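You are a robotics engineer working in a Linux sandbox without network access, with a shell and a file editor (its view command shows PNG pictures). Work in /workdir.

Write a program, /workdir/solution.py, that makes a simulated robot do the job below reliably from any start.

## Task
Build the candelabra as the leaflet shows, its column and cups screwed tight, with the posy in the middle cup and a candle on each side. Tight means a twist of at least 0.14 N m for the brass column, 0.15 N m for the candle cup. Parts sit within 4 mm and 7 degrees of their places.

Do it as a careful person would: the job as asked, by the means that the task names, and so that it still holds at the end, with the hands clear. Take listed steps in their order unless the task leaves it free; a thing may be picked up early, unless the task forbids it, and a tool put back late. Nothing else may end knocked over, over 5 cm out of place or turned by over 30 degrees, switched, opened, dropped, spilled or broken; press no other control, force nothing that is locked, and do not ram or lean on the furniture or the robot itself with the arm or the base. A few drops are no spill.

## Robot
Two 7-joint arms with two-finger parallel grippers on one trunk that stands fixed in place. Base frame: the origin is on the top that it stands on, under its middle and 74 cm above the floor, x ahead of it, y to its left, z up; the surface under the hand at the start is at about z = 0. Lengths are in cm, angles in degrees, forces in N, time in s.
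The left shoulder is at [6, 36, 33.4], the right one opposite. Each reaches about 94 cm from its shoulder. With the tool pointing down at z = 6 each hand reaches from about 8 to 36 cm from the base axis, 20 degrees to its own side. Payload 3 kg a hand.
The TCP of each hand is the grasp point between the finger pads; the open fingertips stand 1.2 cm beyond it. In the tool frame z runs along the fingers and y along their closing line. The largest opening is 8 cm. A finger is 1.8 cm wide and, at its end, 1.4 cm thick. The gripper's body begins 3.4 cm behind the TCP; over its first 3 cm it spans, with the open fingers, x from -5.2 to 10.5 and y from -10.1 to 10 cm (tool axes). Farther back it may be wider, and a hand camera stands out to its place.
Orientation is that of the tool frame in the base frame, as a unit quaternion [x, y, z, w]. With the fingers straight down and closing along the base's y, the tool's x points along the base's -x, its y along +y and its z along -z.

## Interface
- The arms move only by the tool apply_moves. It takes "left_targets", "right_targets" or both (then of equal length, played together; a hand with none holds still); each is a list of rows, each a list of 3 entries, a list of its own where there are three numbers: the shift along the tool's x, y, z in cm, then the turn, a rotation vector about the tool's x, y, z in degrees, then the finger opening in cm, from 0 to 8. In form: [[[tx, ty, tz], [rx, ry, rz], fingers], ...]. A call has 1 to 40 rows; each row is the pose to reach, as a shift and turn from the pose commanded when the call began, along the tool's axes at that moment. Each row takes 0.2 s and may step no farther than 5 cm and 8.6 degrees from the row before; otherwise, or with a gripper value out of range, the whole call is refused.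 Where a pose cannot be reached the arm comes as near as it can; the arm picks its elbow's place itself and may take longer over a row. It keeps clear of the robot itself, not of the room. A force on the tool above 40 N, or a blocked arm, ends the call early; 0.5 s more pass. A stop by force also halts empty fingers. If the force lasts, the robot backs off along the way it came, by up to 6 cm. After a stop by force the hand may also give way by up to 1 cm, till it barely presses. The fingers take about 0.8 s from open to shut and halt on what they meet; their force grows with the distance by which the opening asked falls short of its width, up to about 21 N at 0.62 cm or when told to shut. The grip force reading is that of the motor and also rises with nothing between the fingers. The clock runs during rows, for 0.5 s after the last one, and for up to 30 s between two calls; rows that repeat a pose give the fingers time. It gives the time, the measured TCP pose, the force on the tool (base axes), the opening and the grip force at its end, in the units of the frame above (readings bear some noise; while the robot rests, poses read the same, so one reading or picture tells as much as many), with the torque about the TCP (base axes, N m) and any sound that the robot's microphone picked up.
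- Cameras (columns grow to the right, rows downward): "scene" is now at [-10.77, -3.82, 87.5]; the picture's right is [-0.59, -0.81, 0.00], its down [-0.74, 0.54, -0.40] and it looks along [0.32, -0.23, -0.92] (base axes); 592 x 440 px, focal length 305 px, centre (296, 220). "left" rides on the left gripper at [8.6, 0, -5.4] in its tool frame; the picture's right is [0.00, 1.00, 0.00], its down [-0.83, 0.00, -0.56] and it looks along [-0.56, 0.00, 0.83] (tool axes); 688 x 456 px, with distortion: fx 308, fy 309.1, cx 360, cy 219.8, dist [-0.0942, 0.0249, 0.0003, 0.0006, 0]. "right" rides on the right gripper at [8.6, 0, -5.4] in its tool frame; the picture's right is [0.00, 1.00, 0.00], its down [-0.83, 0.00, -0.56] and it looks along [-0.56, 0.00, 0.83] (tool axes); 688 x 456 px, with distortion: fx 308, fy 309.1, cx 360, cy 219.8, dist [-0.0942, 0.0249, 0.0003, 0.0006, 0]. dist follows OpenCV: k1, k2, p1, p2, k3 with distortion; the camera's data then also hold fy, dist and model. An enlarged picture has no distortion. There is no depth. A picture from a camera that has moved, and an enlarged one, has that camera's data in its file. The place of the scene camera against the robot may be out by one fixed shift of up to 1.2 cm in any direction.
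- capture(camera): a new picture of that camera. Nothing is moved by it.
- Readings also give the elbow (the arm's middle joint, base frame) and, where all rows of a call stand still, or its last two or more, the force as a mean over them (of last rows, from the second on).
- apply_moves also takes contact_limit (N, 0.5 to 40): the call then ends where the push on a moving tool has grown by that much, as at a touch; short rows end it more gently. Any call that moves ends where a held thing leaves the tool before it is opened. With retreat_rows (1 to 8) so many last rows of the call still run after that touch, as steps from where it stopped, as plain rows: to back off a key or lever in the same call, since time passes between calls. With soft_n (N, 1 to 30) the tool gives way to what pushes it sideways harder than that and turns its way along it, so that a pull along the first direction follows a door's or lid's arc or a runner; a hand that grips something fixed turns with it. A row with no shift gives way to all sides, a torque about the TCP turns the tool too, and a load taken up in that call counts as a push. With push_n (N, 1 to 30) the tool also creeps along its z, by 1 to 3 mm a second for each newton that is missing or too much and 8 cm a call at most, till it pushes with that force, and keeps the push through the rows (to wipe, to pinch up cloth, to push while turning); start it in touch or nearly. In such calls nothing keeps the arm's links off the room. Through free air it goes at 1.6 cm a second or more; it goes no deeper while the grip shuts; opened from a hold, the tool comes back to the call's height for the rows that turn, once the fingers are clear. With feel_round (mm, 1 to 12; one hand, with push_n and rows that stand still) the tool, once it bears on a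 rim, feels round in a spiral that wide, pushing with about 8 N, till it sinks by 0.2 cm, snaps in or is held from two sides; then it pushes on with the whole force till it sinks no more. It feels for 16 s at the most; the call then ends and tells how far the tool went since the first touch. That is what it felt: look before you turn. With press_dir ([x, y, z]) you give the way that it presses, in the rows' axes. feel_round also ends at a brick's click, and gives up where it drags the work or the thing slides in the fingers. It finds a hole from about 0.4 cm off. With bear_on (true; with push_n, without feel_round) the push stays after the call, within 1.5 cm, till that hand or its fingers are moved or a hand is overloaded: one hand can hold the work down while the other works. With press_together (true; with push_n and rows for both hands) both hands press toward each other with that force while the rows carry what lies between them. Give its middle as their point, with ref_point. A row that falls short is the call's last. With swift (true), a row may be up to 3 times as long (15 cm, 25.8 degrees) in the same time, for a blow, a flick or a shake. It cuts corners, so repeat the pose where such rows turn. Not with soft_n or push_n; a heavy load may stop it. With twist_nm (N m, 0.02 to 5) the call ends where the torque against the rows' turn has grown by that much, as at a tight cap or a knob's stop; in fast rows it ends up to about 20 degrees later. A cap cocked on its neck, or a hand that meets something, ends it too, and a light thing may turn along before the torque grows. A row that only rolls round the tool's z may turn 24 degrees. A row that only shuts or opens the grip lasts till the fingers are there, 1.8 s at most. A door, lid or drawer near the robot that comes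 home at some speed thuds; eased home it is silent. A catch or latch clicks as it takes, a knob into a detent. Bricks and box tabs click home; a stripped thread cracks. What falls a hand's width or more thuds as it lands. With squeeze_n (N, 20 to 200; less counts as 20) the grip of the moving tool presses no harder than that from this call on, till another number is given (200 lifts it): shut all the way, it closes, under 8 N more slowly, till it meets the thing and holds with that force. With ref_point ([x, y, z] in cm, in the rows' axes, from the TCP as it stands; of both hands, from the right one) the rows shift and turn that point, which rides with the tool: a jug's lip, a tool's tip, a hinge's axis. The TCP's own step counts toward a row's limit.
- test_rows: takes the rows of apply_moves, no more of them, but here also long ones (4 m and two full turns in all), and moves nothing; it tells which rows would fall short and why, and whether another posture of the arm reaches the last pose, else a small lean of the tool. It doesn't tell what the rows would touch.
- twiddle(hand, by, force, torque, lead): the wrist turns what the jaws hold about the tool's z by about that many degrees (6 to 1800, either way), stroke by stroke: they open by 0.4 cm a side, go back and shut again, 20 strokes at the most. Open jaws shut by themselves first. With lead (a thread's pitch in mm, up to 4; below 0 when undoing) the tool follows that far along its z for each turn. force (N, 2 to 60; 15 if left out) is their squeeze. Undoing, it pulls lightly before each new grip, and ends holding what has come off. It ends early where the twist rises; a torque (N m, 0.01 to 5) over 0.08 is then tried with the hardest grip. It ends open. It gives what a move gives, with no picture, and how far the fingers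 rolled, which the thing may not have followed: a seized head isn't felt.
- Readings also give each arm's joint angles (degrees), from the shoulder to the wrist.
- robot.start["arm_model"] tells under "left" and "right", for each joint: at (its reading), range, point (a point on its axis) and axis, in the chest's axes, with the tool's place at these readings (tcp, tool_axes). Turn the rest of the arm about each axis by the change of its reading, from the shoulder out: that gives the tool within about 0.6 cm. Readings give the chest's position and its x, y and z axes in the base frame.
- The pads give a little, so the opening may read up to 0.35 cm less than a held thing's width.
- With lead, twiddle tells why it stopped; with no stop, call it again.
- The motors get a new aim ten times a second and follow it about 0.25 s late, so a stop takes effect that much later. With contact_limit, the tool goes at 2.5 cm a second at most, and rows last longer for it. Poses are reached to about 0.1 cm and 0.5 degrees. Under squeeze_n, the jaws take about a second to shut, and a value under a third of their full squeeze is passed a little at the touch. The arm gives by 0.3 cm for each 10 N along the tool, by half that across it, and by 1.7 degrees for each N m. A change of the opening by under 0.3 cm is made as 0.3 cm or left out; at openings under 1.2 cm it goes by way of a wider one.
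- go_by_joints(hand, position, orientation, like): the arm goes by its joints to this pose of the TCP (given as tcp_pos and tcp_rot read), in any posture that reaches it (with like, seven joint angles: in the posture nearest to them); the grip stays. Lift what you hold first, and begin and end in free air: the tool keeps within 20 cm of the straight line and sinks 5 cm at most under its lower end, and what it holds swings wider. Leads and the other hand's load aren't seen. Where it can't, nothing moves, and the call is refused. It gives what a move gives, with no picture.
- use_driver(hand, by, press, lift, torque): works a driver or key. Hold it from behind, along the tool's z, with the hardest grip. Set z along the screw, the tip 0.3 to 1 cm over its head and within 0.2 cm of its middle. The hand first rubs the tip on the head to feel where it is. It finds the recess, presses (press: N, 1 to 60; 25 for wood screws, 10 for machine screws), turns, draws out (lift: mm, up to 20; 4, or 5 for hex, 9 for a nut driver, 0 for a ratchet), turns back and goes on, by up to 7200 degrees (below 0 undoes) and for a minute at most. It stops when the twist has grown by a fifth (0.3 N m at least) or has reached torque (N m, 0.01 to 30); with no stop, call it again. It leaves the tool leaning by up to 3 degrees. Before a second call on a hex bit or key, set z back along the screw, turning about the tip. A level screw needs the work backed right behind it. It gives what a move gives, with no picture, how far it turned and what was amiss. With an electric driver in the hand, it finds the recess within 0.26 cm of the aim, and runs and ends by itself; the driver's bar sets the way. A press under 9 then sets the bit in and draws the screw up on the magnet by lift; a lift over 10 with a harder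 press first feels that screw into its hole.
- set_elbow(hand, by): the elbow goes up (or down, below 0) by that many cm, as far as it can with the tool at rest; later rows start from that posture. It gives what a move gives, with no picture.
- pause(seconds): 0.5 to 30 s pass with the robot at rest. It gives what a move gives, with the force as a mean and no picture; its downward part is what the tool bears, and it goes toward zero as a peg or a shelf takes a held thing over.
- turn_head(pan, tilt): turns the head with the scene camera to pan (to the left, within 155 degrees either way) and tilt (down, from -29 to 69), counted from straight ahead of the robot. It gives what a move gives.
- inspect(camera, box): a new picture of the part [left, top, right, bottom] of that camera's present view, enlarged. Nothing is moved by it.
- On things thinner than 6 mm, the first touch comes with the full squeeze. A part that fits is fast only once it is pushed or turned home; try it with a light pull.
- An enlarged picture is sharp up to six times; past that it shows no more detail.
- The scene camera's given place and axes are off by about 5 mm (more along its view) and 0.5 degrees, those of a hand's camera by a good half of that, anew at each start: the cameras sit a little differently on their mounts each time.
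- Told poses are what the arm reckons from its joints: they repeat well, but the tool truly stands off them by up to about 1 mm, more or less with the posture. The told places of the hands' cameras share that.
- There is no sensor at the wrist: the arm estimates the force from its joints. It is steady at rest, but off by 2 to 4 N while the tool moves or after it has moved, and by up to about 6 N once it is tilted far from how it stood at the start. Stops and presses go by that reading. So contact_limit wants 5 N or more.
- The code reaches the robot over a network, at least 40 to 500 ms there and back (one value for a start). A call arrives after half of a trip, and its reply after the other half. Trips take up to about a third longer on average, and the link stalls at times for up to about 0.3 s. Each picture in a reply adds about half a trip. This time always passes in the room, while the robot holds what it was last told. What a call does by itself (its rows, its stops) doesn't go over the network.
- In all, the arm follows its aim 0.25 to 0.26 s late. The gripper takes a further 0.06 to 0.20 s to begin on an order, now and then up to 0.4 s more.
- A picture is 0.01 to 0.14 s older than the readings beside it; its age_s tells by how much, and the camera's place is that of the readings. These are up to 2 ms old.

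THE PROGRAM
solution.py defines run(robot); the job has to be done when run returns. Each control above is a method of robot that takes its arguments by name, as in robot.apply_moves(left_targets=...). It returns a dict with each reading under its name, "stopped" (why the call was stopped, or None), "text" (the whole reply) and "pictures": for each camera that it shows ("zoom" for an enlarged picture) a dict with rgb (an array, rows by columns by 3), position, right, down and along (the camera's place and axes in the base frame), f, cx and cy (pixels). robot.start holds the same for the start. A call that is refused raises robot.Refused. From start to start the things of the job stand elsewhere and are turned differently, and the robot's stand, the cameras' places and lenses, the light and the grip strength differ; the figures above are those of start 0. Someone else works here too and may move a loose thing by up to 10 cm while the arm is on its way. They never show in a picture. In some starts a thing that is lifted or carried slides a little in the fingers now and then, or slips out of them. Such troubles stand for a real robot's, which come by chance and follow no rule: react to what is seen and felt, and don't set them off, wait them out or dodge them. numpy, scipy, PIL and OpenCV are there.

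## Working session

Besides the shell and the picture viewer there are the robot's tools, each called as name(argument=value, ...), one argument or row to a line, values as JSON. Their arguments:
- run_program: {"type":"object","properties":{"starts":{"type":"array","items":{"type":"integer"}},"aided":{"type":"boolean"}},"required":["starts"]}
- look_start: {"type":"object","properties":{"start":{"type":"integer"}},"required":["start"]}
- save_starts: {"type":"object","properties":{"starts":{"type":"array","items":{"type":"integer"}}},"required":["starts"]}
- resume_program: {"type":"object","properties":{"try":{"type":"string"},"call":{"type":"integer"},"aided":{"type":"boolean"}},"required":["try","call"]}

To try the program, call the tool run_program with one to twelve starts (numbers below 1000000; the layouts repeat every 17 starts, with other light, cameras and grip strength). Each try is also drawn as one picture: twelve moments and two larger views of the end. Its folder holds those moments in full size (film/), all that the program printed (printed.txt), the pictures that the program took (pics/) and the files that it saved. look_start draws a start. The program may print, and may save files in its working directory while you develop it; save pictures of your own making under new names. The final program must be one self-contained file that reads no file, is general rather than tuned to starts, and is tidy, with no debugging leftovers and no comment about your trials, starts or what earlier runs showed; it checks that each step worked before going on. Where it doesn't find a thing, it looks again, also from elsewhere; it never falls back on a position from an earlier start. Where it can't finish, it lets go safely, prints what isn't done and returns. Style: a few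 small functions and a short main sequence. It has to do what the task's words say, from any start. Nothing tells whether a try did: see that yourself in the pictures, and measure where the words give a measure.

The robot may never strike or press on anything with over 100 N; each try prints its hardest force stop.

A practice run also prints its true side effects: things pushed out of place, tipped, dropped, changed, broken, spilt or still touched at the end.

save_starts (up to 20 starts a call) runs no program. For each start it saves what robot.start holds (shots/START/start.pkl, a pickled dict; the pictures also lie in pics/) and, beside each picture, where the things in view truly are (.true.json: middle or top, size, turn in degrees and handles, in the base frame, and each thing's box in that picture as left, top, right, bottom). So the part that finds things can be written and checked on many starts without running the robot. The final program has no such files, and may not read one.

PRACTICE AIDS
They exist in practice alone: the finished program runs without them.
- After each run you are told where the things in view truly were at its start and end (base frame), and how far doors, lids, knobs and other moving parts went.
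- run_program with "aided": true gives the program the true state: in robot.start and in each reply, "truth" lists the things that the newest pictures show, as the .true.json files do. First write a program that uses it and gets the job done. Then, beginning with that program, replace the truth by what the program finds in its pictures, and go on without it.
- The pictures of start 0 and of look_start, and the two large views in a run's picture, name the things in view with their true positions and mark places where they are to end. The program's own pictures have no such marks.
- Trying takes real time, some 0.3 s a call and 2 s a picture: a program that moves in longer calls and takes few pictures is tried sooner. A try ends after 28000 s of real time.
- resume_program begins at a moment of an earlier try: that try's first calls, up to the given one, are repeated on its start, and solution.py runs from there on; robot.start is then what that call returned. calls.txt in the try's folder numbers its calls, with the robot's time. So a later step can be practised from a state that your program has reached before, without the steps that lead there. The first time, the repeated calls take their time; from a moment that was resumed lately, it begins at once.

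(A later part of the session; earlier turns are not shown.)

```bash
cd /workdir; cat src/i_scene.py src/j_grips.py
```

```text
# ---------------------------------------------------------------- the work top

LEVELS = {FOOT: 0.0, COLUMN: BOSS_Z, BRANCH: BOSS_Z + COLUMN.height - PEG}
LEVELS[SEAT_TOP], LEVELS[DISH] = LEVELS[BRANCH], LEVELS[BRANCH] + SEAT_Z
LEVELS[CUP] = LEVELS[DISH] + 0.25
LEVELS[CANDLE] = LEVELS[POSY] = LEVELS[CUP] + CUP_FLOOR
LEFT, MIDDLE, RIGHT = -ARM_X, 0.0, ARM_X
STEPS = [(FOOT, MIDDLE), (COLUMN, MIDDLE), (BRANCH, MIDDLE), (DISH, MIDDLE), (DISH, LEFT), (DISH, RIGHT),
         (CUP, LEFT), (CUP, RIGHT), (CUP, MIDDLE), (POSY, MIDDLE), (CANDLE, LEFT), (CANDLE, RIGHT)]


@dataclass(eq=False)
class Scene:
    """What is known of the top. site: the candelabra's place, with x along the branch; built: its steps so far."""
    rig: Rig
    clutter: np.ndarray = None
    stands: list = ()
    loose: list = ()
    built: list = ()
    site: np.ndarray = None
    held: 'Move' = None  # the move whose thing is in a hand
    misses: tuple = ()  # the arms and grips with which the present step has failed
    slack: tuple = ()  # the steps whose part is on its thread, but was not felt to get tight

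    def place(self, step):
        return Thing(step[0], self.site @ shift(step[1], 0, LEVELS[step[0]]))

    def note(self, x, point):
        """Correct the site by a point that was seen on the upright line through the stud at x."""
        if x:
            self.site = self.site @ turn('z', bearing(carry(inv(self.site), point[None])[0] / x))
        else:
            self.site = shift(*(point - self.site[:3, 3])[:2]) @ self.site

    @property
    def due(self):
        return [step for step in STEPS if step not in self.built]

    @property
    def things(self):
        return [*self.stands, *self.loose, *map(self.place, self.built)]

    def obstacles(self, without=None):
        return np.vstack([FIXTURES, self.clutter] + [thing.cloud for thing in self.things if thing is not without])


def find_site(scene, hulls, pictures):
    """Find anew where the foot stands and how the branch is turned."""
    foot, quality = search(FOOT, scene.site, pictures, [0.3, 0.3, 0, 0, 0, 0])
    if quality < 0.35:
        foot = next(iter(find([FOOT], hulls, pictures, scene.stands)), Thing(FOOT, foot)).pose
    scene.site = shift(*foot[:2, 3]) @ turn('z', bearing(scene.site[:, 0]))
    if (BRANCH, MIDDLE) in scene.built:
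        sites = scene.site @ turn('z', np.arange(-90, 90, 2))
        scene.site = max(sites, key=lambda site: colour_share(Thing(BRANCH, site @ shift(z=LEVELS[BRANCH])), pictures))


def still_there(scene, step, pictures):
    """Whether a built part is seen in its place. Those that are held by a thread, or lie under one, are trusted."""
    if step[0] not in (DISH, CANDLE, POSY) or step[0] is DISH and (CUP, step[1]) in scene.built:
        return True
    pose = refine(step[0], scene.place(step).pose, pictures, [0.3, 0.3, 0.2, 2, 2, 0])[0]
    trace('there', step[0].name, step[1], colour_share(Thing(step[0], pose), pictures))
    return colour_share(Thing(step[0], pose), pictures) > 0.5


def same(a, b):
    """Whether two sightings are of one thing at one place, whichever way round."""
    return a.shape is b.shape and norm(a.middle - b.middle) < 0.9 and abs(a.pose[:3, 2] @ b.pose[:3, 2]) > 0.98


def survey(scene, height):
    """Look over the whole top and note where everything is. A close look counts for more, while it still agrees."""
    pictures = overview(scene.rig, height)
    hulls = colour_hulls(pictures)
    known, scene.stands, scene.loose = scene.loose, find(STANDS, hulls, pictures, []), []
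    if scene.built:
        find_site(scene, hulls, pictures)
        scene.built = [step for step in scene.built if still_there(scene, step, pictures)]
    wanted = [shape for shape, _ in scene.due]
    if scene.held:
        wanted.remove(scene.held.thing.shape)
    for shape in dict.fromkeys(KIT):
        scene.loose += find([shape] * wanted.count(shape), hulls, pictures, scene.things)
    scene.loose = [next((old for old in known if old.close and same(old, thing)), thing) for thing in scene.loose]
    scene.clutter = clutter_in(pictures, scene.things)
    trace('survey', scene.rig.now['t'], [(t.shape.name, *t.middle.round(1).tolist(), round(t.tilt)) for t in scene.loose])


# ---------------------------------------------------------------- choosing grips, ways and the site

@dataclass(eq=False)
class Grip:
    pads: np.ndarray  # the tool's pose in the part's frame, were it not drawn back
    back: float
    width: float
    cost: float = 0.0
    fits: bool = False  # whether the part can be put in its place with it

    @property
    def pose(self):
        return self.pads @ shift(z=-self.back)


def grips(z, width, leans, back=0.0, cost=0.0, fits=False, spin=0, blind=0.0):
    """Grips across the part's axis at the height z, with the fingers leaning either way from that axis.

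    blind: the cost of having the camera above the part, from where its lower end is hidden.
    """
    return [Grip(shift(z=z) @ tool_down(spin, lean), back, width, cost + back + abs(lean) / 90 + blind * (lean > 0), fits)
            for lean in sorted({*leans, *np.negative(leans)})]


GRIPS = {
    FOOT: grips(3.25, 3.0, [0, 10], fits=True) + grips(3.5, 3.0, [22], 0, 1.5, True),
    COLUMN: grips(6.0, 2.6, [0], fits=True) + grips(5.9, 2.6, [20, 60, 75, 90, 110], 0.2)
    + grips(5.9, 2.6, [42, 52], 0.5) + grips(2.8, 2.6, [65, 90, 120], 0.4, 1.0),
    BRANCH: grips(4.3, 1.8, [0, 15], fits=True) + grips(5.95, 2.4, [0, 20, 50, 65, 80, 95], 0.5, 0.5, True, 90)
    + grips(2.5, 2.5, [60, 75, 90, 105, 120], 0.2, 1.0, spin=90),
    DISH: grips(1.0, 5.2, [0, 15], fits=True) + grips(0.9, 5.2, [0, 25, 35, 45], 0.55, 0.3, True)
    + grips(0.6, 5.2, [135, 145], 0.6),
    CUP: grips(2.5, 2.9, [0], fits=True) + grips(2.3, 2.9, [15, 70, 90, 110], 0.2)
    + grips(2.3, 2.9, [30, 42, 52], 0.55) + grips(1.9, 2.9, [135, 160], 0.5),
    CANDLE: grips(9.5, 2.1, [0, 20], 0, 0.4, True, blind=4) + grips(8.4, 2.1, [42], fits=True, blind=4)
    + grips(7.5, 2.1, [60, 75, 90, 110], 0.4, 0.3, True, blind=1),
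    POSY: grips(3.9, 2.1, [62, 75, 85, 95], 0.4, fits=True, blind=4) + grips(3.5, 2.1, [52, 115], 0.55, 1.0),
}
ENDWISE = {shape: [Grip(shift(z=shape.height / 2) @ turn('x', 90), 0.3, shape.height, 2.0)] for shape in (COLUMN, CUP)}
STEADYING = grips(2.4, 2.9, [45, 60, 75, 90], 0.3)  # round an outer cup
ROLLS = {COLUMN: 45, DISH: 30, CUP: 45}  # how far a part is turned either way over its place
ENTRIES = {FOOT: 0.0, COLUMN: 0.8, BRANCH: PEG, DISH: 0.95, CUP: 0.7, CANDLE: PEG, POSY: PEG}  # how deep they go on
ALONG = turn('z', np.r_[-30:31:15, 150:211:15])  # headings in which the fingers close across the branch
HOVER, RISE, SPARE = 6.0, 3.1, 1.2


def keys_for(scene, grips):
    return list(itertools.product(scene.rig.arms, grips))


def spun(thing):
    """The poses in which the thing looks as it does now."""
    return thing.pose @ turn('z', HEADINGS if thing.shape.round else [0, 180])


def round_grips(tools, rise):
    """The poses that go with each grip: itself, half drawn back, drawn back and raised."""
    return [tools, tools @ shift(z=-HOVER / 2), tools @ shift(z=-HOVER), shift(z=rise) @ tools]


def ways(keys, poses, obstacles, rise, roll=0, other=None):
    """How a part can be taken from one of the poses or left there: {(arm, grip): Plan} for the keys that work.

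    roll: how far the part has to turn either way. other: the other arm's posture, if it is not at rest.
    """
    found = {}
    for arm, width in dict.fromkeys((arm, grip.width) for arm, grip in keys):
        some = [grip for user, grip in keys if user is arm and grip.width == width]
        parts, held = np.tile(poses, (len(some), 1, 1)), np.repeat([grip.pose for grip in some], len(poses), 0)
        path = round_grips(parts @ held, rise)
        path += [parts @ turn('z', share * roll) @ held for share in (0.5, 1, 0.5, 0, -0.5, -1) if roll]
        posture = rest_posture(arm.other, poses[0, :3, 3]) if other is None else other
        costs = 4 * abs(path[0][:, 2, 1]) + 1.5 * (abs(parts[:, 2, 2] - 0.97) < 0.02)
        plans = Space(arm, obstacles, width + SPARE, other=posture).plans(
            np.stack(path, 1), costs, np.arange(len(parts)) // len(poses))
        found.update({(arm, some[group]): plan for group, plan in plans.items()})
    return found


def tight_ways(scene, thing, arm, rise, skew):
    """Fingertip grips, varied at random toward the most room. They meet the thing askew by up to so many degrees."""
    some, back = GRIPS[thing.shape], 0.65
    space = Space(arm, scene.obstacles(), max(grip.width for grip in some) + 0.7 + skew / 13, margin=-0.06,
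                  other=rest_posture(arm.other, thing.middle))
    which, u = np.repeat(np.arange(len(some)), 100), RANDOM.uniform(-1, 1, (100 * len(some), 4))
    for spread in (0.4, 0.25, 0.15, 0.08, 0.04):
        spin = 200 * u[:, 0] if thing.shape.round else 180 * (u[:, 0] > 0)
        pads = np.array([grip.pads for grip in some])[which] @ turn('y', 12 * u[:, 1]) @ shift(0.25 * u[:, 2])
        tools = thing.pose @ turn('z', spin) @ pads
        tools[:, :3, :3] = (turn('z', skew * u[:, 3]) @ tools)[:, :3, :3]
        options = np.stack(round_grips(tools @ shift(z=-back), rise), 1)
        ease = space.hand_ease(options[:, 0])
        ease[ease > 0] = space.hand_ease(options[ease > 0]).min(1)
        best = least(-ease, which, 5)
        groups, which, u = which[best], np.repeat(which[best], 8), np.repeat(u[best], 8, 0)
        u = (u + RANDOM.normal(0, spread, u.shape) * [0.15, 1, 1, 1] * (np.arange(len(u)) % 8 > 0)[:, None]).clip(-1, 1)
    return {(arm, Grip(pads[best[plan.option]], back, some[group].width)): plan
            for group, plan in space.plans(options[best], 0.0, groups).items()}


def ways_out(scene, thing):
    """The ways to take a loose thing; the plain ones if there are any."""
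    rise = 2.8 if thing.shape in (BRANCH, CANDLE) and thing.tilt < 30 and thing.pose[2, 3] > 0.4 else 0.7
    found = ways(keys_for(scene, GRIPS[thing.shape]), spun(thing), scene.obstacles(), rise)
    found = found or ways(keys_for(scene, ENDWISE.get(thing.shape, [])), spun(thing), scene.obstacles(), rise)
    for skew in (0, 15, 30) if 45 < thing.tilt < 135 else (0,) * (thing.shape is not FOOT):
        found = found or {key: plan for arm in scene.rig.arms
                          for key, plan in tight_ways(scene, thing, arm, rise, skew).items()}
    return found


def ways_in(scene, step, obstacles):
    """The ways to put a part in its place. For the middle cup, the other hand has to steady the branch."""
    shape, place = step[0], scene.place(step)
    keys = keys_for(scene, [grip for grip in GRIPS[shape] if grip.fits])
    poses, rise = spun(place), RISE + ENTRIES[shape]
    if step != (CUP, MIDDLE):
        best = ways(keys, place.pose @ ALONG, obstacles, rise, ROLLS[CUP]) if shape is CUP else {}
        for plan in best.values():
            plan.cost -= 3
        return {**ways(keys, poses, obstacles, rise, ROLLS.get(shape, 0)), **best}
    found, spins = {}, turn('z', np.r_[-45:46:15, 135:226:15])
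    for cup in (scene.place((CUP, LEFT)), scene.place((CUP, RIGHT))):
        for (helper, _), hold in ways(keys_for(scene, STEADYING), cup.pose @ spins, obstacles, 0.5).items():
            mine = [key for key in keys if key[0] is helper.other]
            for key, plan in ways(mine, poses, obstacles, rise, ROLLS[CUP], other=hold.joints[0]).items():
                plan.cost, plan.steadying = plan.cost + hold.cost, (cup, hold)
                found[key] = min(plan, found.get(key, plan), key=lambda p: p.cost)
    return found


def open_spots(obstacles, count):
    """Spots on the bare top with the most room round them."""
    spots = lattice(np.arange(10, 44, 1.5), np.arange(-66, 66, 1.5))
    low = cKDTree(obstacles[:, :2]).query(spots)[0]
    tall = cKDTree(obstacles[obstacles[:, 2] > 5, :2]).query(spots)[0]
    score = np.minimum(low, 8) + 0.5 * np.minimum(tall, norm(abs(spots) - [6, 36]) - 10).clip(None, 14)
    score -= 0.03 * norm(spots - [26, 0])
    for _ in range(count):
        spot = spots[np.argmax(score)]
        score[norm(spots - spot) < 8] = -np.inf
        yield spot


def stations(shape, obstacles, upright):
    """Places where the shape can be put down for a new grip, each as the poses that lead to the same rest."""
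    tree = cKDTree(obstacles[:, :2])
    for spot in open_spots(obstacles, 6):
        if upright:
            slants = [turn('y', slant) for slant in ((0, 12, -12) if shape is CUP else (0,))]
            options = [np.vstack([shift(*spot) @ turn('z', HEADINGS) @ slant @ shape.rested(0) for slant in slants])]
        else:
            laid = [Thing(shape, shift(*spot) @ turn('z', way) @ shape.rested(shape.lying)) for way in range(0, 360, 45)]
            options = map(spun, laid)
        for poses in options:
            if tree.query(carry(poses[0], shape.cloud[::3])[:, :2])[0].min() > 1.0:
                yield shift(z=0.3) @ poses


@dataclass(eq=False)
class Move:
    cost: float
    thing: Thing
    arm: Arm
    grip: Grip  # none if the thing is only pushed
    take: Plan
    leave: Plan
    step: tuple = None  # none if the thing is only put down for a new grip


def moves(thing, here, there, step=None):
    """The moves between two places, given the ways at each."""
    return [Move(plan.cost + there[key].cost + key[1].cost, thing, *key, plan, there[key], step)
            for key, plan in here.items() if key in there]


def cheapest(options):
    return min(options, key=lambda option: option.cost)


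def regrip(scene, thing, here, there):
    """A move to a station from which the thing can go to its place, or else to one with more ways than it has."""
    shape, obstacles, found, roomy = thing.shape, scene.obstacles(thing), [], []
    for upright in [True] * (shape in (COLUMN, CUP, DISH)) + [False] * (shape is not FOOT):
        for poses in stations(shape, obstacles, upright):
            first = moves(thing, here, ways(list(here), poses, obstacles, 2.0))
            onward = ways(keys_for(scene, GRIPS[shape]), shift(z=-0.3) @ poses, obstacles, 1.0) if first else {}
            if moves(thing, onward, there):
                found.append(cheapest(first))
                found[-1].cost += cheapest(moves(thing, onward, there)).cost
            elif first and not upright:
                roomy.append(cheapest(first))
                roomy[-1].cost -= 0.3 * len(onward)
            if len(found) > 2 or len(roomy) > 12:
                break
        if found:
            return found
    return roomy


def shoves(scene, thing):
    """Moves that push a thing with the shut fingertips to where it can be gripped. Lying things go lengthwise."""
    others, leans = scene.obstacles(thing), tool_down(*lattice(HEADINGS, [-35, -18, 0, 18, 35, 50]).T)
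    headings = bearing(thing.pose[:3, 2]) + np.array([0, 180]) if 45 < thing.tilt < 135 else HEADINGS[::3]
    tree, found = cKDTree(others[others[:, 2] > thing.cloud[:, 2].min() + 0.2]), []
    for far, way in itertools.product((2.5, 4.5), turn('z', headings)[:, :3, 0]):
        moved = Thing(thing.shape, shift(*far * way) @ thing.pose)
        rear = thing.middle + way * ((thing.cloud - thing.middle) @ way).min()
        tips = shift(*rear[:2], thing.cloud[:, 2].min() + 1.4) @ leans @ shift(z=-0.6)
        options = np.stack([shift(*(far - 1.1) * way) @ tips, *round_grips(shift(*-2.0 * way) @ tips, 0)[:3]], 1)
        if tree.query(moved.cloud)[0].min() < 0.3:
            continue
        for arm in scene.rig.arms:
            posture = rest_posture(arm.other, thing.middle)
            clear = Space(arm, thing.cloud, 0.0, other=posture).hand_ease(options[:, 1:]).min(1) >= 1
            plans = Space(arm, others, 0.0, other=posture).plans(options[clear]) if clear.any() else {}
            if plans and ways_out(replace(scene, loose=[moved if t is thing else t for t in scene.loose]), moved):
                found.append(Move(plans[0].cost - far, thing, arm, None, plans[0], None))
    return found


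def reachable(scene, move):
    """Whether there is a route between the arm's rest and the thing."""
    arm, plan = move.arm, move.take
    space = Space(arm, scene.obstacles(), plan.opening, 0.1, rest_posture(arm.other, move.thing.middle))
    return scene.held is not None or space.route(rest_posture(arm), plan.joints[2]) is not None


def lay_aside(scene):
    """A move that puts the held thing anywhere on the bare top."""
    held, obstacles = scene.held, scene.obstacles()
    here = {(held.arm, held.grip): held.take}
    for upright in (True, False):
        for poses in stations(held.thing.shape, obstacles, upright):
            for move in moves(held.thing, here, ways(list(here), poses, obstacles, 2.0)):
                return move
    raise Failed(f'no room for the {held.thing.shape.name}')


def choices(scene, step, heres, there):
    """Lists of moves toward the step, the plainest first: straight to the place, by a new grip, after a push."""
    yield [move for thing, here in heres.items() for move in moves(thing, here, there, step)]
    for thing, here in heres.items():
        for arm in sorted({arm for arm, _ in here}, key=lambda arm: min(here[key].cost for key in here if key[0] is arm)):
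            yield regrip(scene, thing, {key: plan for key, plan in here.items() if key[0] is arm}, there)
    for thing in () if scene.held else heres:
        yield shoves(scene, thing)


def next_move(scene):
    """The best move toward the next step; the candles may go before the posy."""
    held, steps = scene.held, scene.due[:2 if scene.due[0][0] is POSY else 1]
    if held and all(step[0] is not held.thing.shape for step in steps):
        return lay_aside(scene)
    for step in steps:
        things = [thing for thing in ([held.thing] if held else scene.loose) if thing.shape is step[0]]
        there = ways_in(scene, step, scene.obstacles(things[0] if len(things) == 1 else None))
        there = {key: plan for key, plan in there.items() if scene.misses.count(key) < 2} or there
        heres = {thing: {(held.arm, held.grip): held.take} if held else ways_out(scene, thing)
                 for thing in things if there}
        for key, plan in itertools.chain(*(here.items() for here in heres.values())):
            plan.cost += sum(1.0 * (miss[0] is key[0]) + 2.0 * (miss == key) for miss in scene.misses)
        for options in choices(scene, step, heres, there):
            for move in sorted(options, key=lambda move: move.cost)[:4]:
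                if reachable(scene, move):
                    return move
    name = scene.due[0][0].name
    raise Failed(f'no way to bring a {name} to its place' if things else f'no {name} is seen')


def promising_sites(scene, foot):
    """Places and headings for the candelabra, the roomiest first; the foot is best left where it stands."""
    obstacles = scene.obstacles(foot)
    spots = lattice(np.arange(10, 44, 1.5), np.arange(-48, 48, 1.5))
    bare = (cKDTree(obstacles[obstacles[:, 2] < 5, :2]).query(spots)[0] > 6.2) & (norm(spots - foot.middle[:2]) > 3)
    spots = np.vstack([foot.middle[:2], spots[bare]])
    sites = np.array([shift(*spot) @ turn('z', HEADINGS[:12]) for spot in spots]).reshape(-1, 4, 4)
    studs = carry(sites, np.array([(x, 0, 0) for x in (MIDDLE, LEFT, RIGHT)]))[..., :2]
    tall = np.minimum(cKDTree(np.vstack([obstacles[obstacles[:, 2] > 16, :2], [(-1.5, 0)]])).query(studs)[0],
                      norm(abs(studs) - [6, 36]) - 16)
    score = tall.min(1).clip(None, 13) + 0.15 * tall.clip(None, 22).sum(1) + 3 * (np.arange(len(sites)) < 12)
    for thing in scene.loose:
        if thing.shape not in (FOOT, COLUMN, BRANCH):
            score += 0.3 * norm(studs - thing.middle[:2]).min(1).clip(None, 15)
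    for _ in range(80):
        best = np.argmax(score)
        yield sites[best]
        apart = np.minimum(norm(studs - studs[best]).max(1), norm(studs - studs[best, [0, 2, 1]]).max(1))
        score -= 1.5 * (apart < 7) + 100 * (apart < 3.5)


def screwing_cost(scene, site):
    """How awkward it is to screw the cups on at the site; infinite if it can't be done."""
    cost = 0.0
    for step in [(CUP, MIDDLE), (CUP, RIGHT), (CUP, LEFT)]:
        trial = replace(scene, site=site, loose=[], built=STEPS[:STEPS.index(step)])
        plans = ways_in(trial, step, trial.obstacles()).values() if cost < np.inf else []
        cost += min((plan.cost for plan in plans), default=np.inf)
    return cost


def rehearse(scene):
    """How many steps can be planned from the scene on."""
    if scene.held:
        spot = next(open_spots(scene.obstacles(), 1))
        scene.loose, scene.held = [*scene.loose, Thing(scene.held.thing.shape, shift(*spot))], None
    while scene.due:
        try:
            move = next_move(scene)
        except Failed as why:
            trace('   rehearsal:', why)
            break
        scene.loose = [thing for thing in scene.loose if thing is not move.thing]
        scene.built = [*scene.built, move.step or next(step for step in scene.due if step[0] is move.thing.shape)]
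    return len(scene.built)


def choose_site(scene):
    """Settle where the candelabra is built: at the handiest site where all steps can be planned."""
    foot = next((thing for thing in scene.loose if thing.shape is FOOT), None)
    if foot is None:
        raise Failed('no foot is seen')
    rated, tried = [], []
    for rank, site in enumerate(promising_sites(scene, foot)):
        stays = norm(site[:2, 3] - foot.middle[:2]) < 0.1
        rated.append((screwing_cost(scene, site) - 2 * stays + 0.1 * rank, stays, site))
        if sum(cost < np.inf for cost, *_ in rated) == 7:
            break
    for cost, stays, site in sorted(rated, key=lambda entry: entry[0])[:3]:
        loose = [thing for thing in scene.loose if not (stays and thing is foot)]
        trial = replace(scene, site=site, loose=loose, built=STEPS[:int(stays)])
        tried.append((rehearse(replace(trial)), -len(tried), trial))
        trace('site', site[:2, 3].round(1), round(bearing(site[:, 0])), 'stays' * int(stays), cost, len(rated), tried[-1][0])
        if tried[-1][0] == len(STEPS):
            break
    best = max(tried)[2]
    scene.site, scene.loose, scene.built = best.site, best.loose, best.built
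```

```bash
cd /workdir; cat src/k_work.py src/z_main.py
```

```text
# ---------------------------------------------------------------- handling the parts

SUPPORTS = {COLUMN: FOOT, BRANCH: COLUMN, DISH: SEAT_TOP, CUP: DISH, CANDLE: CUP, POSY: CUP}
TIPS = {COLUMN: BOSS, CUP: STUD}  # what a screwed part is aimed at
RUNS = {COLUMN: 0.53, CUP: 0.4}  # how far their threads run
TURNS = {COLUMN: 1335, CUP: 1350}  # how many degrees they run freely after the first stroke
NIP = 20
PRESSES = {COLUMN: 0.35, CUP: 0.03}  # pressed down, the foot holds still against the column's twist


def around(thing, margin):
    return np.vstack([thing.cloud + margin, thing.cloud - margin])


def about(pose, degrees):
    """A turn about the upright line through the pose's origin."""
    return shift(*pose[:3, 3]) @ turn('z', degrees) @ shift(*-pose[:3, 3])


def play_of(thing, wider):
    """How far a part of the candelabra may be out: the branch is loose in the column, and so is all that it bears."""
    return [0.3 * wider] * 2 + ([0.3, 2, 2, 0] if thing.middle[2] > LEVELS[BRANCH] else [0.15, 0.3, 0.3, 0])


def sight(arm, thing):
    """The pose of a part of the candelabra from a close picture, or else from a wider one."""
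    for wider in (1, 2.5):
        picture = arm.picture(around(thing, 1.2 * wider))
        pose, quality = search(thing.shape, thing.pose, [picture], play_of(thing, wider))
        share = colour_share(Thing(thing.shape, pose), [picture])
        trace('sight', thing.shape, thing.pose, pose, quality, share, [picture])
        if quality > 0.35 and share > 0.4:
            return pose
    raise Failed(f'the {thing.shape.name} is not in its place')


def travel(scene, arm, q):
    """Bring the arm to the posture, once the other one has made room; it may have to make room for that first."""
    obstacles, spot = scene.obstacles(), arm.chain.frames(q)[2][:3, 3]
    try:
        rest(arm.other, obstacles, spot)
    except Failed:
        rest(arm, obstacles)
        rest(arm.other, obstacles, spot)
    go(arm, q, obstacles)


def ease_to(arm, pose):
    """Go gently to the pose; tells whether the tool got there."""
    arm.line(pose, pace=0.5, contact_limit=9)
    return arm.is_at(pose, 0.3)


def look_again(arm, thing):
    """The pose of a loose thing, from close by. It may stand on another level, or lie the other way round."""
    picture, dip = arm.picture(around(thing, 1.5)), 1.5 * (thing.shape is POSY)
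    lying, spread = 45 < thing.tilt < 135, [0.3, 0.3, 0.06, dip, dip, 3]
    levels = [0.0] + [z for z in (-0.8, 0.8) if thing.shape in (DISH, CUP) and thing.cloud[:, 2].min() + z > -0.3]
    twins = [shift(z=z) @ about(shift(*thing.middle), way) @ thing.pose for z in levels for way in [0, 180][:1 + lying]]
    fits = [search(thing.shape, pose, [picture], spread) for pose in twins]
    pose, quality = max(fits, key=lambda fit: fit[1] + 0.05 * (fit is fits[0]))
    share = colour_share(Thing(thing.shape, pose), [picture])
    trace('look', thing.shape, thing.pose, pose, quality, share, [picture])
    if quality < 0.35 or share < 0.5:
        raise Failed(f'the {thing.shape.name} is not where it was seen')
    return pose


def take(scene, move):
    """Take the move's thing; tells whether it lay near enough to where the plan had it."""
    arm, thing, plan = move.arm, move.thing, move.take
    travel(scene, arm, plan.joints[2])
    arm.grip(plan.opening)
    before, thing.close = thing.pose, False
    thing.pose, thing.close = look_again(arm, thing), True
    poses = thing.pose @ inv(before) @ plan.poses
    if norm(between(plan.poses[0], poses[0])[3:]) > 15 or Space(arm, scene.obstacles()).hand_ease(poses).min() < 0:
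        return False
    arm.line(poses[2])
    if ease_to(arm, poses[0]):
        arm.grip(0, squeeze_n=200)
    trace('gap', arm.gap, move.grip.width)
    if not -0.8 < arm.gap - move.grip.width < 0.5:
        arm.grip(plan.opening)
        arm.line(poses[2])
        thing.close = False
        raise Failed(f'the {thing.shape.name} could not be gripped')
    arm.load, scene.held = Thing(thing.shape, inv(move.grip.pose)), move
    scene.loose.remove(thing)
    if arm.line(poses[3], pace=0.7):
        raise Failed(f'the {thing.shape.name} could not be lifted')
    return True


def shove(scene, move):
    """Push the move's thing along the top."""
    arm, thing, plan = move.arm, move.thing, move.take
    travel(scene, arm, plan.joints[3])
    before, thing.pose = thing.middle, look_again(arm, thing)
    end, start, _, above = shift(*thing.middle - before) @ plan.poses
    arm.grip(0)
    if ease_to(arm, start):
        arm.line(end, pace=0.25, contact_limit=10)
        thing.pose = shift(*(arm.measured - start)[:2, 3] - 0.9 * unit((end - start)[:2, 3])) @ thing.pose
        arm.line(start, pace=1.0)
    arm.line(above)
    arm.grip(4)


def see_load(arm):
    """Measure how the load sits in the fingers. The farther it seems to have slid, the better that has to show."""
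    held, spread = Thing(arm.load.shape, arm.pose @ arm.load.pose), [0.25, 0.02, 0.25, 0.5, 3, 0.5]
    slides = [0, -0.8, -1.6, -2.4, 0.8] if held.shape in (COLUMN, CANDLE, POSY) else [0]
    picture = arm.picture(np.vstack([around(held, 1.0), held.cloud - max(slides) * 3 * UP]), past_load=False)
    if arm.gap < 0.8:
        raise Failed(f'the {held.shape.name} was lost')
    fits = [(refine if slide else search)(held.shape, held.pose @ shift(z=slide), [picture], spread, arm.pose)
            for slide in slides]
    slid = [norm(Thing(held.shape, pose).middle - held.middle) for pose, _ in fits]
    best = np.argmax([quality - 0.02 * far for (_, quality), far in zip(fits, slid)])
    trace('load', held.shape, held.pose, *fits[best], arm.gap, [picture])
    if fits[best][1] > 0.4 + 0.22 * min(slid[best], 1.2):
        arm.load.pose = inv(arm.pose) @ fits[best][0]


def best_view(scene, arm, pose, thing):
    """The tool's pose, near the given one, from which the thing shows best past the fingers and their load."""
    steps = lattice(np.arange(-8, 9, 4.0), np.arange(-8, 9, 4.0))
    poses, space = shift(*steps.T) @ pose, Space(arm, scene.obstacles(), margin=0.3)
    q, miss = arm.chain.follow(np.tile(arm.joints, (len(poses), 1)), poses)
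    view = arm.view(arm.lens, pose, arm.load)
    top = thing.cloud[thing.cloud[:, 2] > thing.cloud[:, 2].max() - 2]
    shown = view.shows(view.project(top - np.insert(steps, 2, 0, axis=1)[:, None]), 25).mean(1)
    halfway = space.hand_ease(shift(*steps.T / 2) @ pose)
    free = (np.minimum(space.ease(q), halfway) >= 1) & (miss < 0.1) | (norm(steps) == 0)
    return poses[np.argmax(np.where(free, shown.clip(0, 0.7) - 0.02 * norm(steps), -1))]


def hover(arm, place):
    """The tool's pose that has the load over the place."""
    return shift(z=RISE + ENTRIES[arm.load.shape]) @ place @ inv(arm.load.pose)


def find_place(scene, move):
    """Look, with the part in hand, at what it goes on; gives the pose that the part is to have there."""
    arm, (shape, x) = move.arm, move.step
    place = move.leave.poses[0] @ inv(move.grip.pose)
    if shape is FOOT:
        return place
    support = scene.place((SUPPORTS[shape], x))
    for wider in (1, 2.5, 1):
        pictures = []
        for roll in sorted({ROLLS.get(shape, 0), -ROLLS.get(shape, 0)}):
            arm.line(best_view(scene, arm, hover(arm, place @ turn('z', roll)), support))
            pictures.append(arm.picture(around(support, 1.4 * wider)))
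        pose, quality = search(support.shape, support.pose, pictures, play_of(support, wider))
        trace('support', support.shape, support.pose, pose, quality, 0, pictures)
        if quality > 0.58 and wider == 1:
            break
        if quality > 0.45 and wider > 1:
            support.pose = pose
    if quality < 0.42:
        raise Failed(f'the {support.shape.name} is not where it was seen')
    if shape in TIPS:
        before = pose  # DEV
        pose, quality = refine(TIPS[shape], pose, pictures, [0.07, 0.07, 0.04, 0, 0, 0], reach=0.25)
        trace('tip', (pose - before)[:3, 3], quality)
    top = (pose @ shift(z=TIPS.get(shape, support.shape).height))[:3, 3]
    scene.note(x, top)
    return shift(*top - ENTRIES[shape] * UP - place[:3, 3]) @ place


def lower(arm, place, entry, level):
    """Lower the load to a little under the level above its place; gives how far short of the level it stopped."""
    goal = shift(z=level) @ place @ inv(arm.load.pose)
    clear = entry - level + 0.5
    arm.line(shift(z=max(clear, arm.pose[2, 3] - goal[2, 3] - 1)) @ goal, pace=1.5)
    arm.line(shift(z=clear) @ goal, pace=1.0)
    for _ in range(2):
        arm.line(shift(z=-0.15 if level else -0.3 - 0.2 * entry) @ goal, pace=0.1, contact_limit=6)
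        short = arm.measured[2, 3] - goal[2, 3]
        trace('lowered', short, arm.reading('wrist_force'), arm.rig.now['stopped'])
        if short < 0.1:
            break
    return short


def feel_in(arm, place):
    """Feel round for the hole and push the load home; gives how high above the place it ends."""
    arm.play([np.zeros(6)] * 2, push_n=9, feel_round=4, press_dir=(-arm.aim[2, :3]).tolist())
    trace('felt', (arm.measured @ arm.load.pose - place)[:3, 3], arm.rig.now['stopped'])
    return (arm.measured @ arm.load.pose - place)[2, 3]


def slip_on(arm, place):
    """Put the load over its stud or into its socket; tells whether it went home."""
    entry = ENTRIES[arm.load.shape]
    short = lower(arm, place, entry, 0.0)
    if short > 0.35 and entry == PEG:
        short = feel_in(arm, place)
    return short < 0.35


def start_thread(arm, place):
    """Set the load on its stud with a first stroke; tells whether the stud is in it."""
    shape, shares = arm.load.shape, np.linspace(0, 1, 13)[1:]
    run, roll = RUNS[shape], ROLLS[shape]
    if lower(arm, place @ turn('z', roll), ENTRIES[shape], run) > 0.6:
        return False
    arm.through([shift(z=-0.06 * t) @ about(place, -2 * roll * t) @ arm.aim for t in shares])
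    seat = shift(z=LEVELS[shape] - LEVELS[SUPPORTS[shape]])
    try:
        home = sight(arm, Thing(SUPPORTS[shape], place @ inv(seat))) @ seat
    except Failed:
        home = place
    offset = (inv(home) @ arm.pose @ arm.load.pose)[:3, 3]
    trace('on stud', offset, (arm.pose @ arm.load.pose - place)[:3, 3])
    if offset[2] < (run + ENTRIES[shape]) / 2 + 0.03 and norm(offset[:2]) < 0.35:
        return True
    arm.through([about(place, 2 * roll * t) @ arm.aim for t in shares])
    return False


def stroke(arm, grip, part, degrees, **options):
    """Grip the part, turn it clockwise and let go; gives how far it turned and the twist that it took."""
    start = part.pose @ grip.pose
    back = between(arm.aim, start)
    roll = back * [0, 0, 0, 0, 0, 1]
    arm.play([*np.linspace(0, roll, 2 + int(abs(back[5]) / 23.5))[1:], (roll + back) / 2, back])
    arm.grip(0, squeeze_n=28)
    shares = (0.1, 0.3, 0.55, 0.8, 0.95, 1)
    arm.play([(0, 0, PRESSES[part.shape] * min(5 * t, 1), 0, 0, degrees * t) for t in shares], **options)
    turned, wound = between(start, arm.measured)[5], arm.reading('ft_torque')[2]
    force = arm.reading('wrist_force')  # DEV
    arm.grip(grip.width + 0.8)
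    trace('stroke', round(turned, 1), 'twist', wound - arm.reading('ft_torque')[2], 'F', force - arm.reading('wrist_force'),
          part.pose[:3, 3], round(part.tilt, 1))
    return turned, wound - arm.reading('ft_torque')[2]


def screw(scene, arm, grip, part):
    """Run the part down in long strokes and nip it up in short ones; tells whether it got tight.

    The squeeze is such that the fingers slip at a twist somewhat over the one asked. Single readings of the twist are
    noisy, so they are summed. In the nips the fingers close across the branch, which keeps it from swinging away.
    """
    roll, run, total, felt = ROLLS[part.shape], TURNS[part.shape], 0.0, 0.0
    across = (bearing((inv(part.pose) @ scene.site)[:3, 0]) + roll + 90) % 180 - 90 - roll
    nip = turn('z', np.clip(across + NIP / 2, NIP - 2 * roll, 0))
    for _ in range(42):
        if run - total < NIP or felt > 0.12:
            turned, twist = stroke(arm, grip, Thing(part.shape, part.pose @ nip), NIP)
        else:
            turned, twist = stroke(arm, grip, part, min(2 * roll, run - total))
        total, felt = total + turned, max(felt + twist - 0.07, 0)
        if felt > 0.4 and total > 0.8 * run:
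            return True
        part.pose = sight(arm, part)
    return False


def release(scene, arm, opening):
    arm.grip(opening)
    arm.load = scene.held = None


def let_go(scene, arm, opening):
    """Open the fingers and draw them back."""
    release(scene, arm, opening)
    arm.line(arm.aim @ shift(z=-HOVER), pace=1.5)


def put_down(scene, move):
    """Put the load on the bare top."""
    arm, shape = move.arm, move.thing.shape
    thing = Thing(shape, shift(z=-0.3) @ move.leave.poses[0] @ inv(move.grip.pose))
    travel(scene, arm, move.leave.joints[3])
    see_load(arm)
    if lower(arm, thing.pose, 0.0, 0.0) > 0.8:
        arm.line(move.leave.poses[3])
        raise Failed(f'the {shape.name} could not be put down')
    let_go(scene, arm, move.leave.opening)
    scene.loose.append(Thing(shape, shift(*thing.middle[:2])) if thing.tilt < 20 else thing)


def steady(scene, arm, cup, plan):
    """Put the fingers loosely round an outer cup, so that the branch can't turn."""
    travel(scene, arm, plan.joints[2])
    arm.grip(plan.opening)
    poses = shift(*Thing(CUP, sight(arm, cup)).middle - cup.middle) @ plan.poses
    arm.line(poses[2])
    if not ease_to(arm, poses[0]):
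        arm.line(poses[2])
        raise Failed('the branch could not be steadied')
    arm.grip(3.15)


def set_on(scene, move):
    """Bring the load to its place, in up to three attempts; gives the place."""
    arm, shape = move.arm, move.step[0]
    see_load(arm)
    for _ in range(3):
        place = find_place(scene, move)
        see_load(arm)
        if (start_thread if shape in RUNS else slip_on)(arm, place):
            return place
        arm.line(shift(z=ENTRIES[shape] + 1) @ arm.aim, pace=0.5)
        arm.line(hover(arm, place))
    raise Failed(f'the {shape.name} does not go into its place')


def fit(scene, move):
    """Make the load a part of the candelabra."""
    arm, step = move.arm, move.step
    if move.leave.steadying:
        steady(scene, arm.other, *move.leave.steadying)
        go(arm, move.leave.joints[3], scene.obstacles())
    else:
        travel(scene, arm, move.leave.joints[3])
    part = Thing(step[0], set_on(scene, move))
    if part.shape in RUNS:
        release(scene, arm, move.grip.width + 0.8)
        part.pose = shift(z=RUNS[part.shape] / 2) @ part.pose @ turn('z', ROLLS[part.shape])
        part.pose = sight(arm, part)
        scene.slack += (step,)
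    scene.built = [*scene.built, step]
    if part.shape in RUNS and screw(scene, arm, move.grip, part):
        scene.slack = scene.slack[:-1]
    let_go(scene, arm, move.leave.opening)
    scene.note(step[1], sight(arm, part)[:3, 3])
    if move.leave.steadying:
        rest(arm, scene.obstacles())
        let_go(scene, arm.other, move.leave.opening)


def carry_out(scene, move):
    trace('move', move)
    if not move.grip:
        shove(scene, move)
    elif scene.held or take(scene, move):
        (fit if move.step else put_down)(scene, move)


# ---------------------------------------------------------------- the job

def wake(rig):
    """Raise the hands, calibrate their cameras and bring the arms to rest."""
    for arm in rig.arms:
        arm.line(shift(z=max(42 - arm.aim[2, 3], 0)) @ arm.aim)
        arm.calibrate()
    for arm in sorted(rig.arms, key=lambda arm: arm.side * arm.aim[1, 3]):
        rest(arm, UNSEEN)


def withdraw(scene):
    """Forget a load that is no longer in the fingers, and bring both arms to rest."""
    for arm in sorted(scene.rig.arms, key=lambda arm: arm.aim[2, 3]):
        if arm.load and arm.gap < 0.8:
            arm.load = scene.held = None
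        if not arm.load:
            arm.grip(max(arm.gap, 4))
        if scene.clutter is not None:
            rest(arm, scene.obstacles())


def take_stock(scene, setbacks):
    """Look over the top. As long as nothing is built on the foot, its site is chosen anew if it has moved."""
    before = scene.site
    withdraw(scene)
    survey(scene, 50 - 3 * (setbacks % 3))
    if len(scene.built) == 1 and norm(before[:3, 3] - scene.site[:3, 3]) > 2:
        scene.loose, scene.built = [*scene.loose, scene.place(STEPS[0])], []
    if not scene.built and not (scene.held and scene.held.thing.shape is FOOT):
        choose_site(scene)


def build(scene, known=False):
    """Plan and make one move after another; after each setback and at the end, look over the top anew."""
    setbacks = 0
    for _ in range(45):
        move, built = None, len(scene.built)
        try:
            if not known or not scene.due:
                take_stock(scene, setbacks)
            if not scene.due:
                return
            known = True
            checkpoint(scene)  # DEV
            move = next_move(scene)
            carry_out(scene, move)
        except Failed as why:
            print('Setback:', why)
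            setbacks, known = setbacks + 1, False
            scene.misses += ((move.arm, move.grip),) if move else ()
        if len(scene.built) > built:
            scene.misses = ()
        if setbacks > MOST:
            return


def finish(scene):
    """Put down what is still in a hand, bring the arms to rest and tell what is not done."""
    try:
        if scene.held and scene.held.arm.gap > 0.8:
            carry_out(scene, lay_aside(scene))
        withdraw(scene)
    except Failed as why:
        print('The hands could not be cleared:', why)
    faults = [f'a {shape.name} is not in place' for shape, _ in scene.due]
    faults += [f'a {shape.name} was not felt to get tight' for shape, _ in scene.slack]
    print('Not done: ' + '; '.join(faults) if faults else 'The candelabra is built.')


def run(robot):
    scene = Scene(Rig(robot))
    wake(scene.rig)
    build(scene)
    finish(scene)
```

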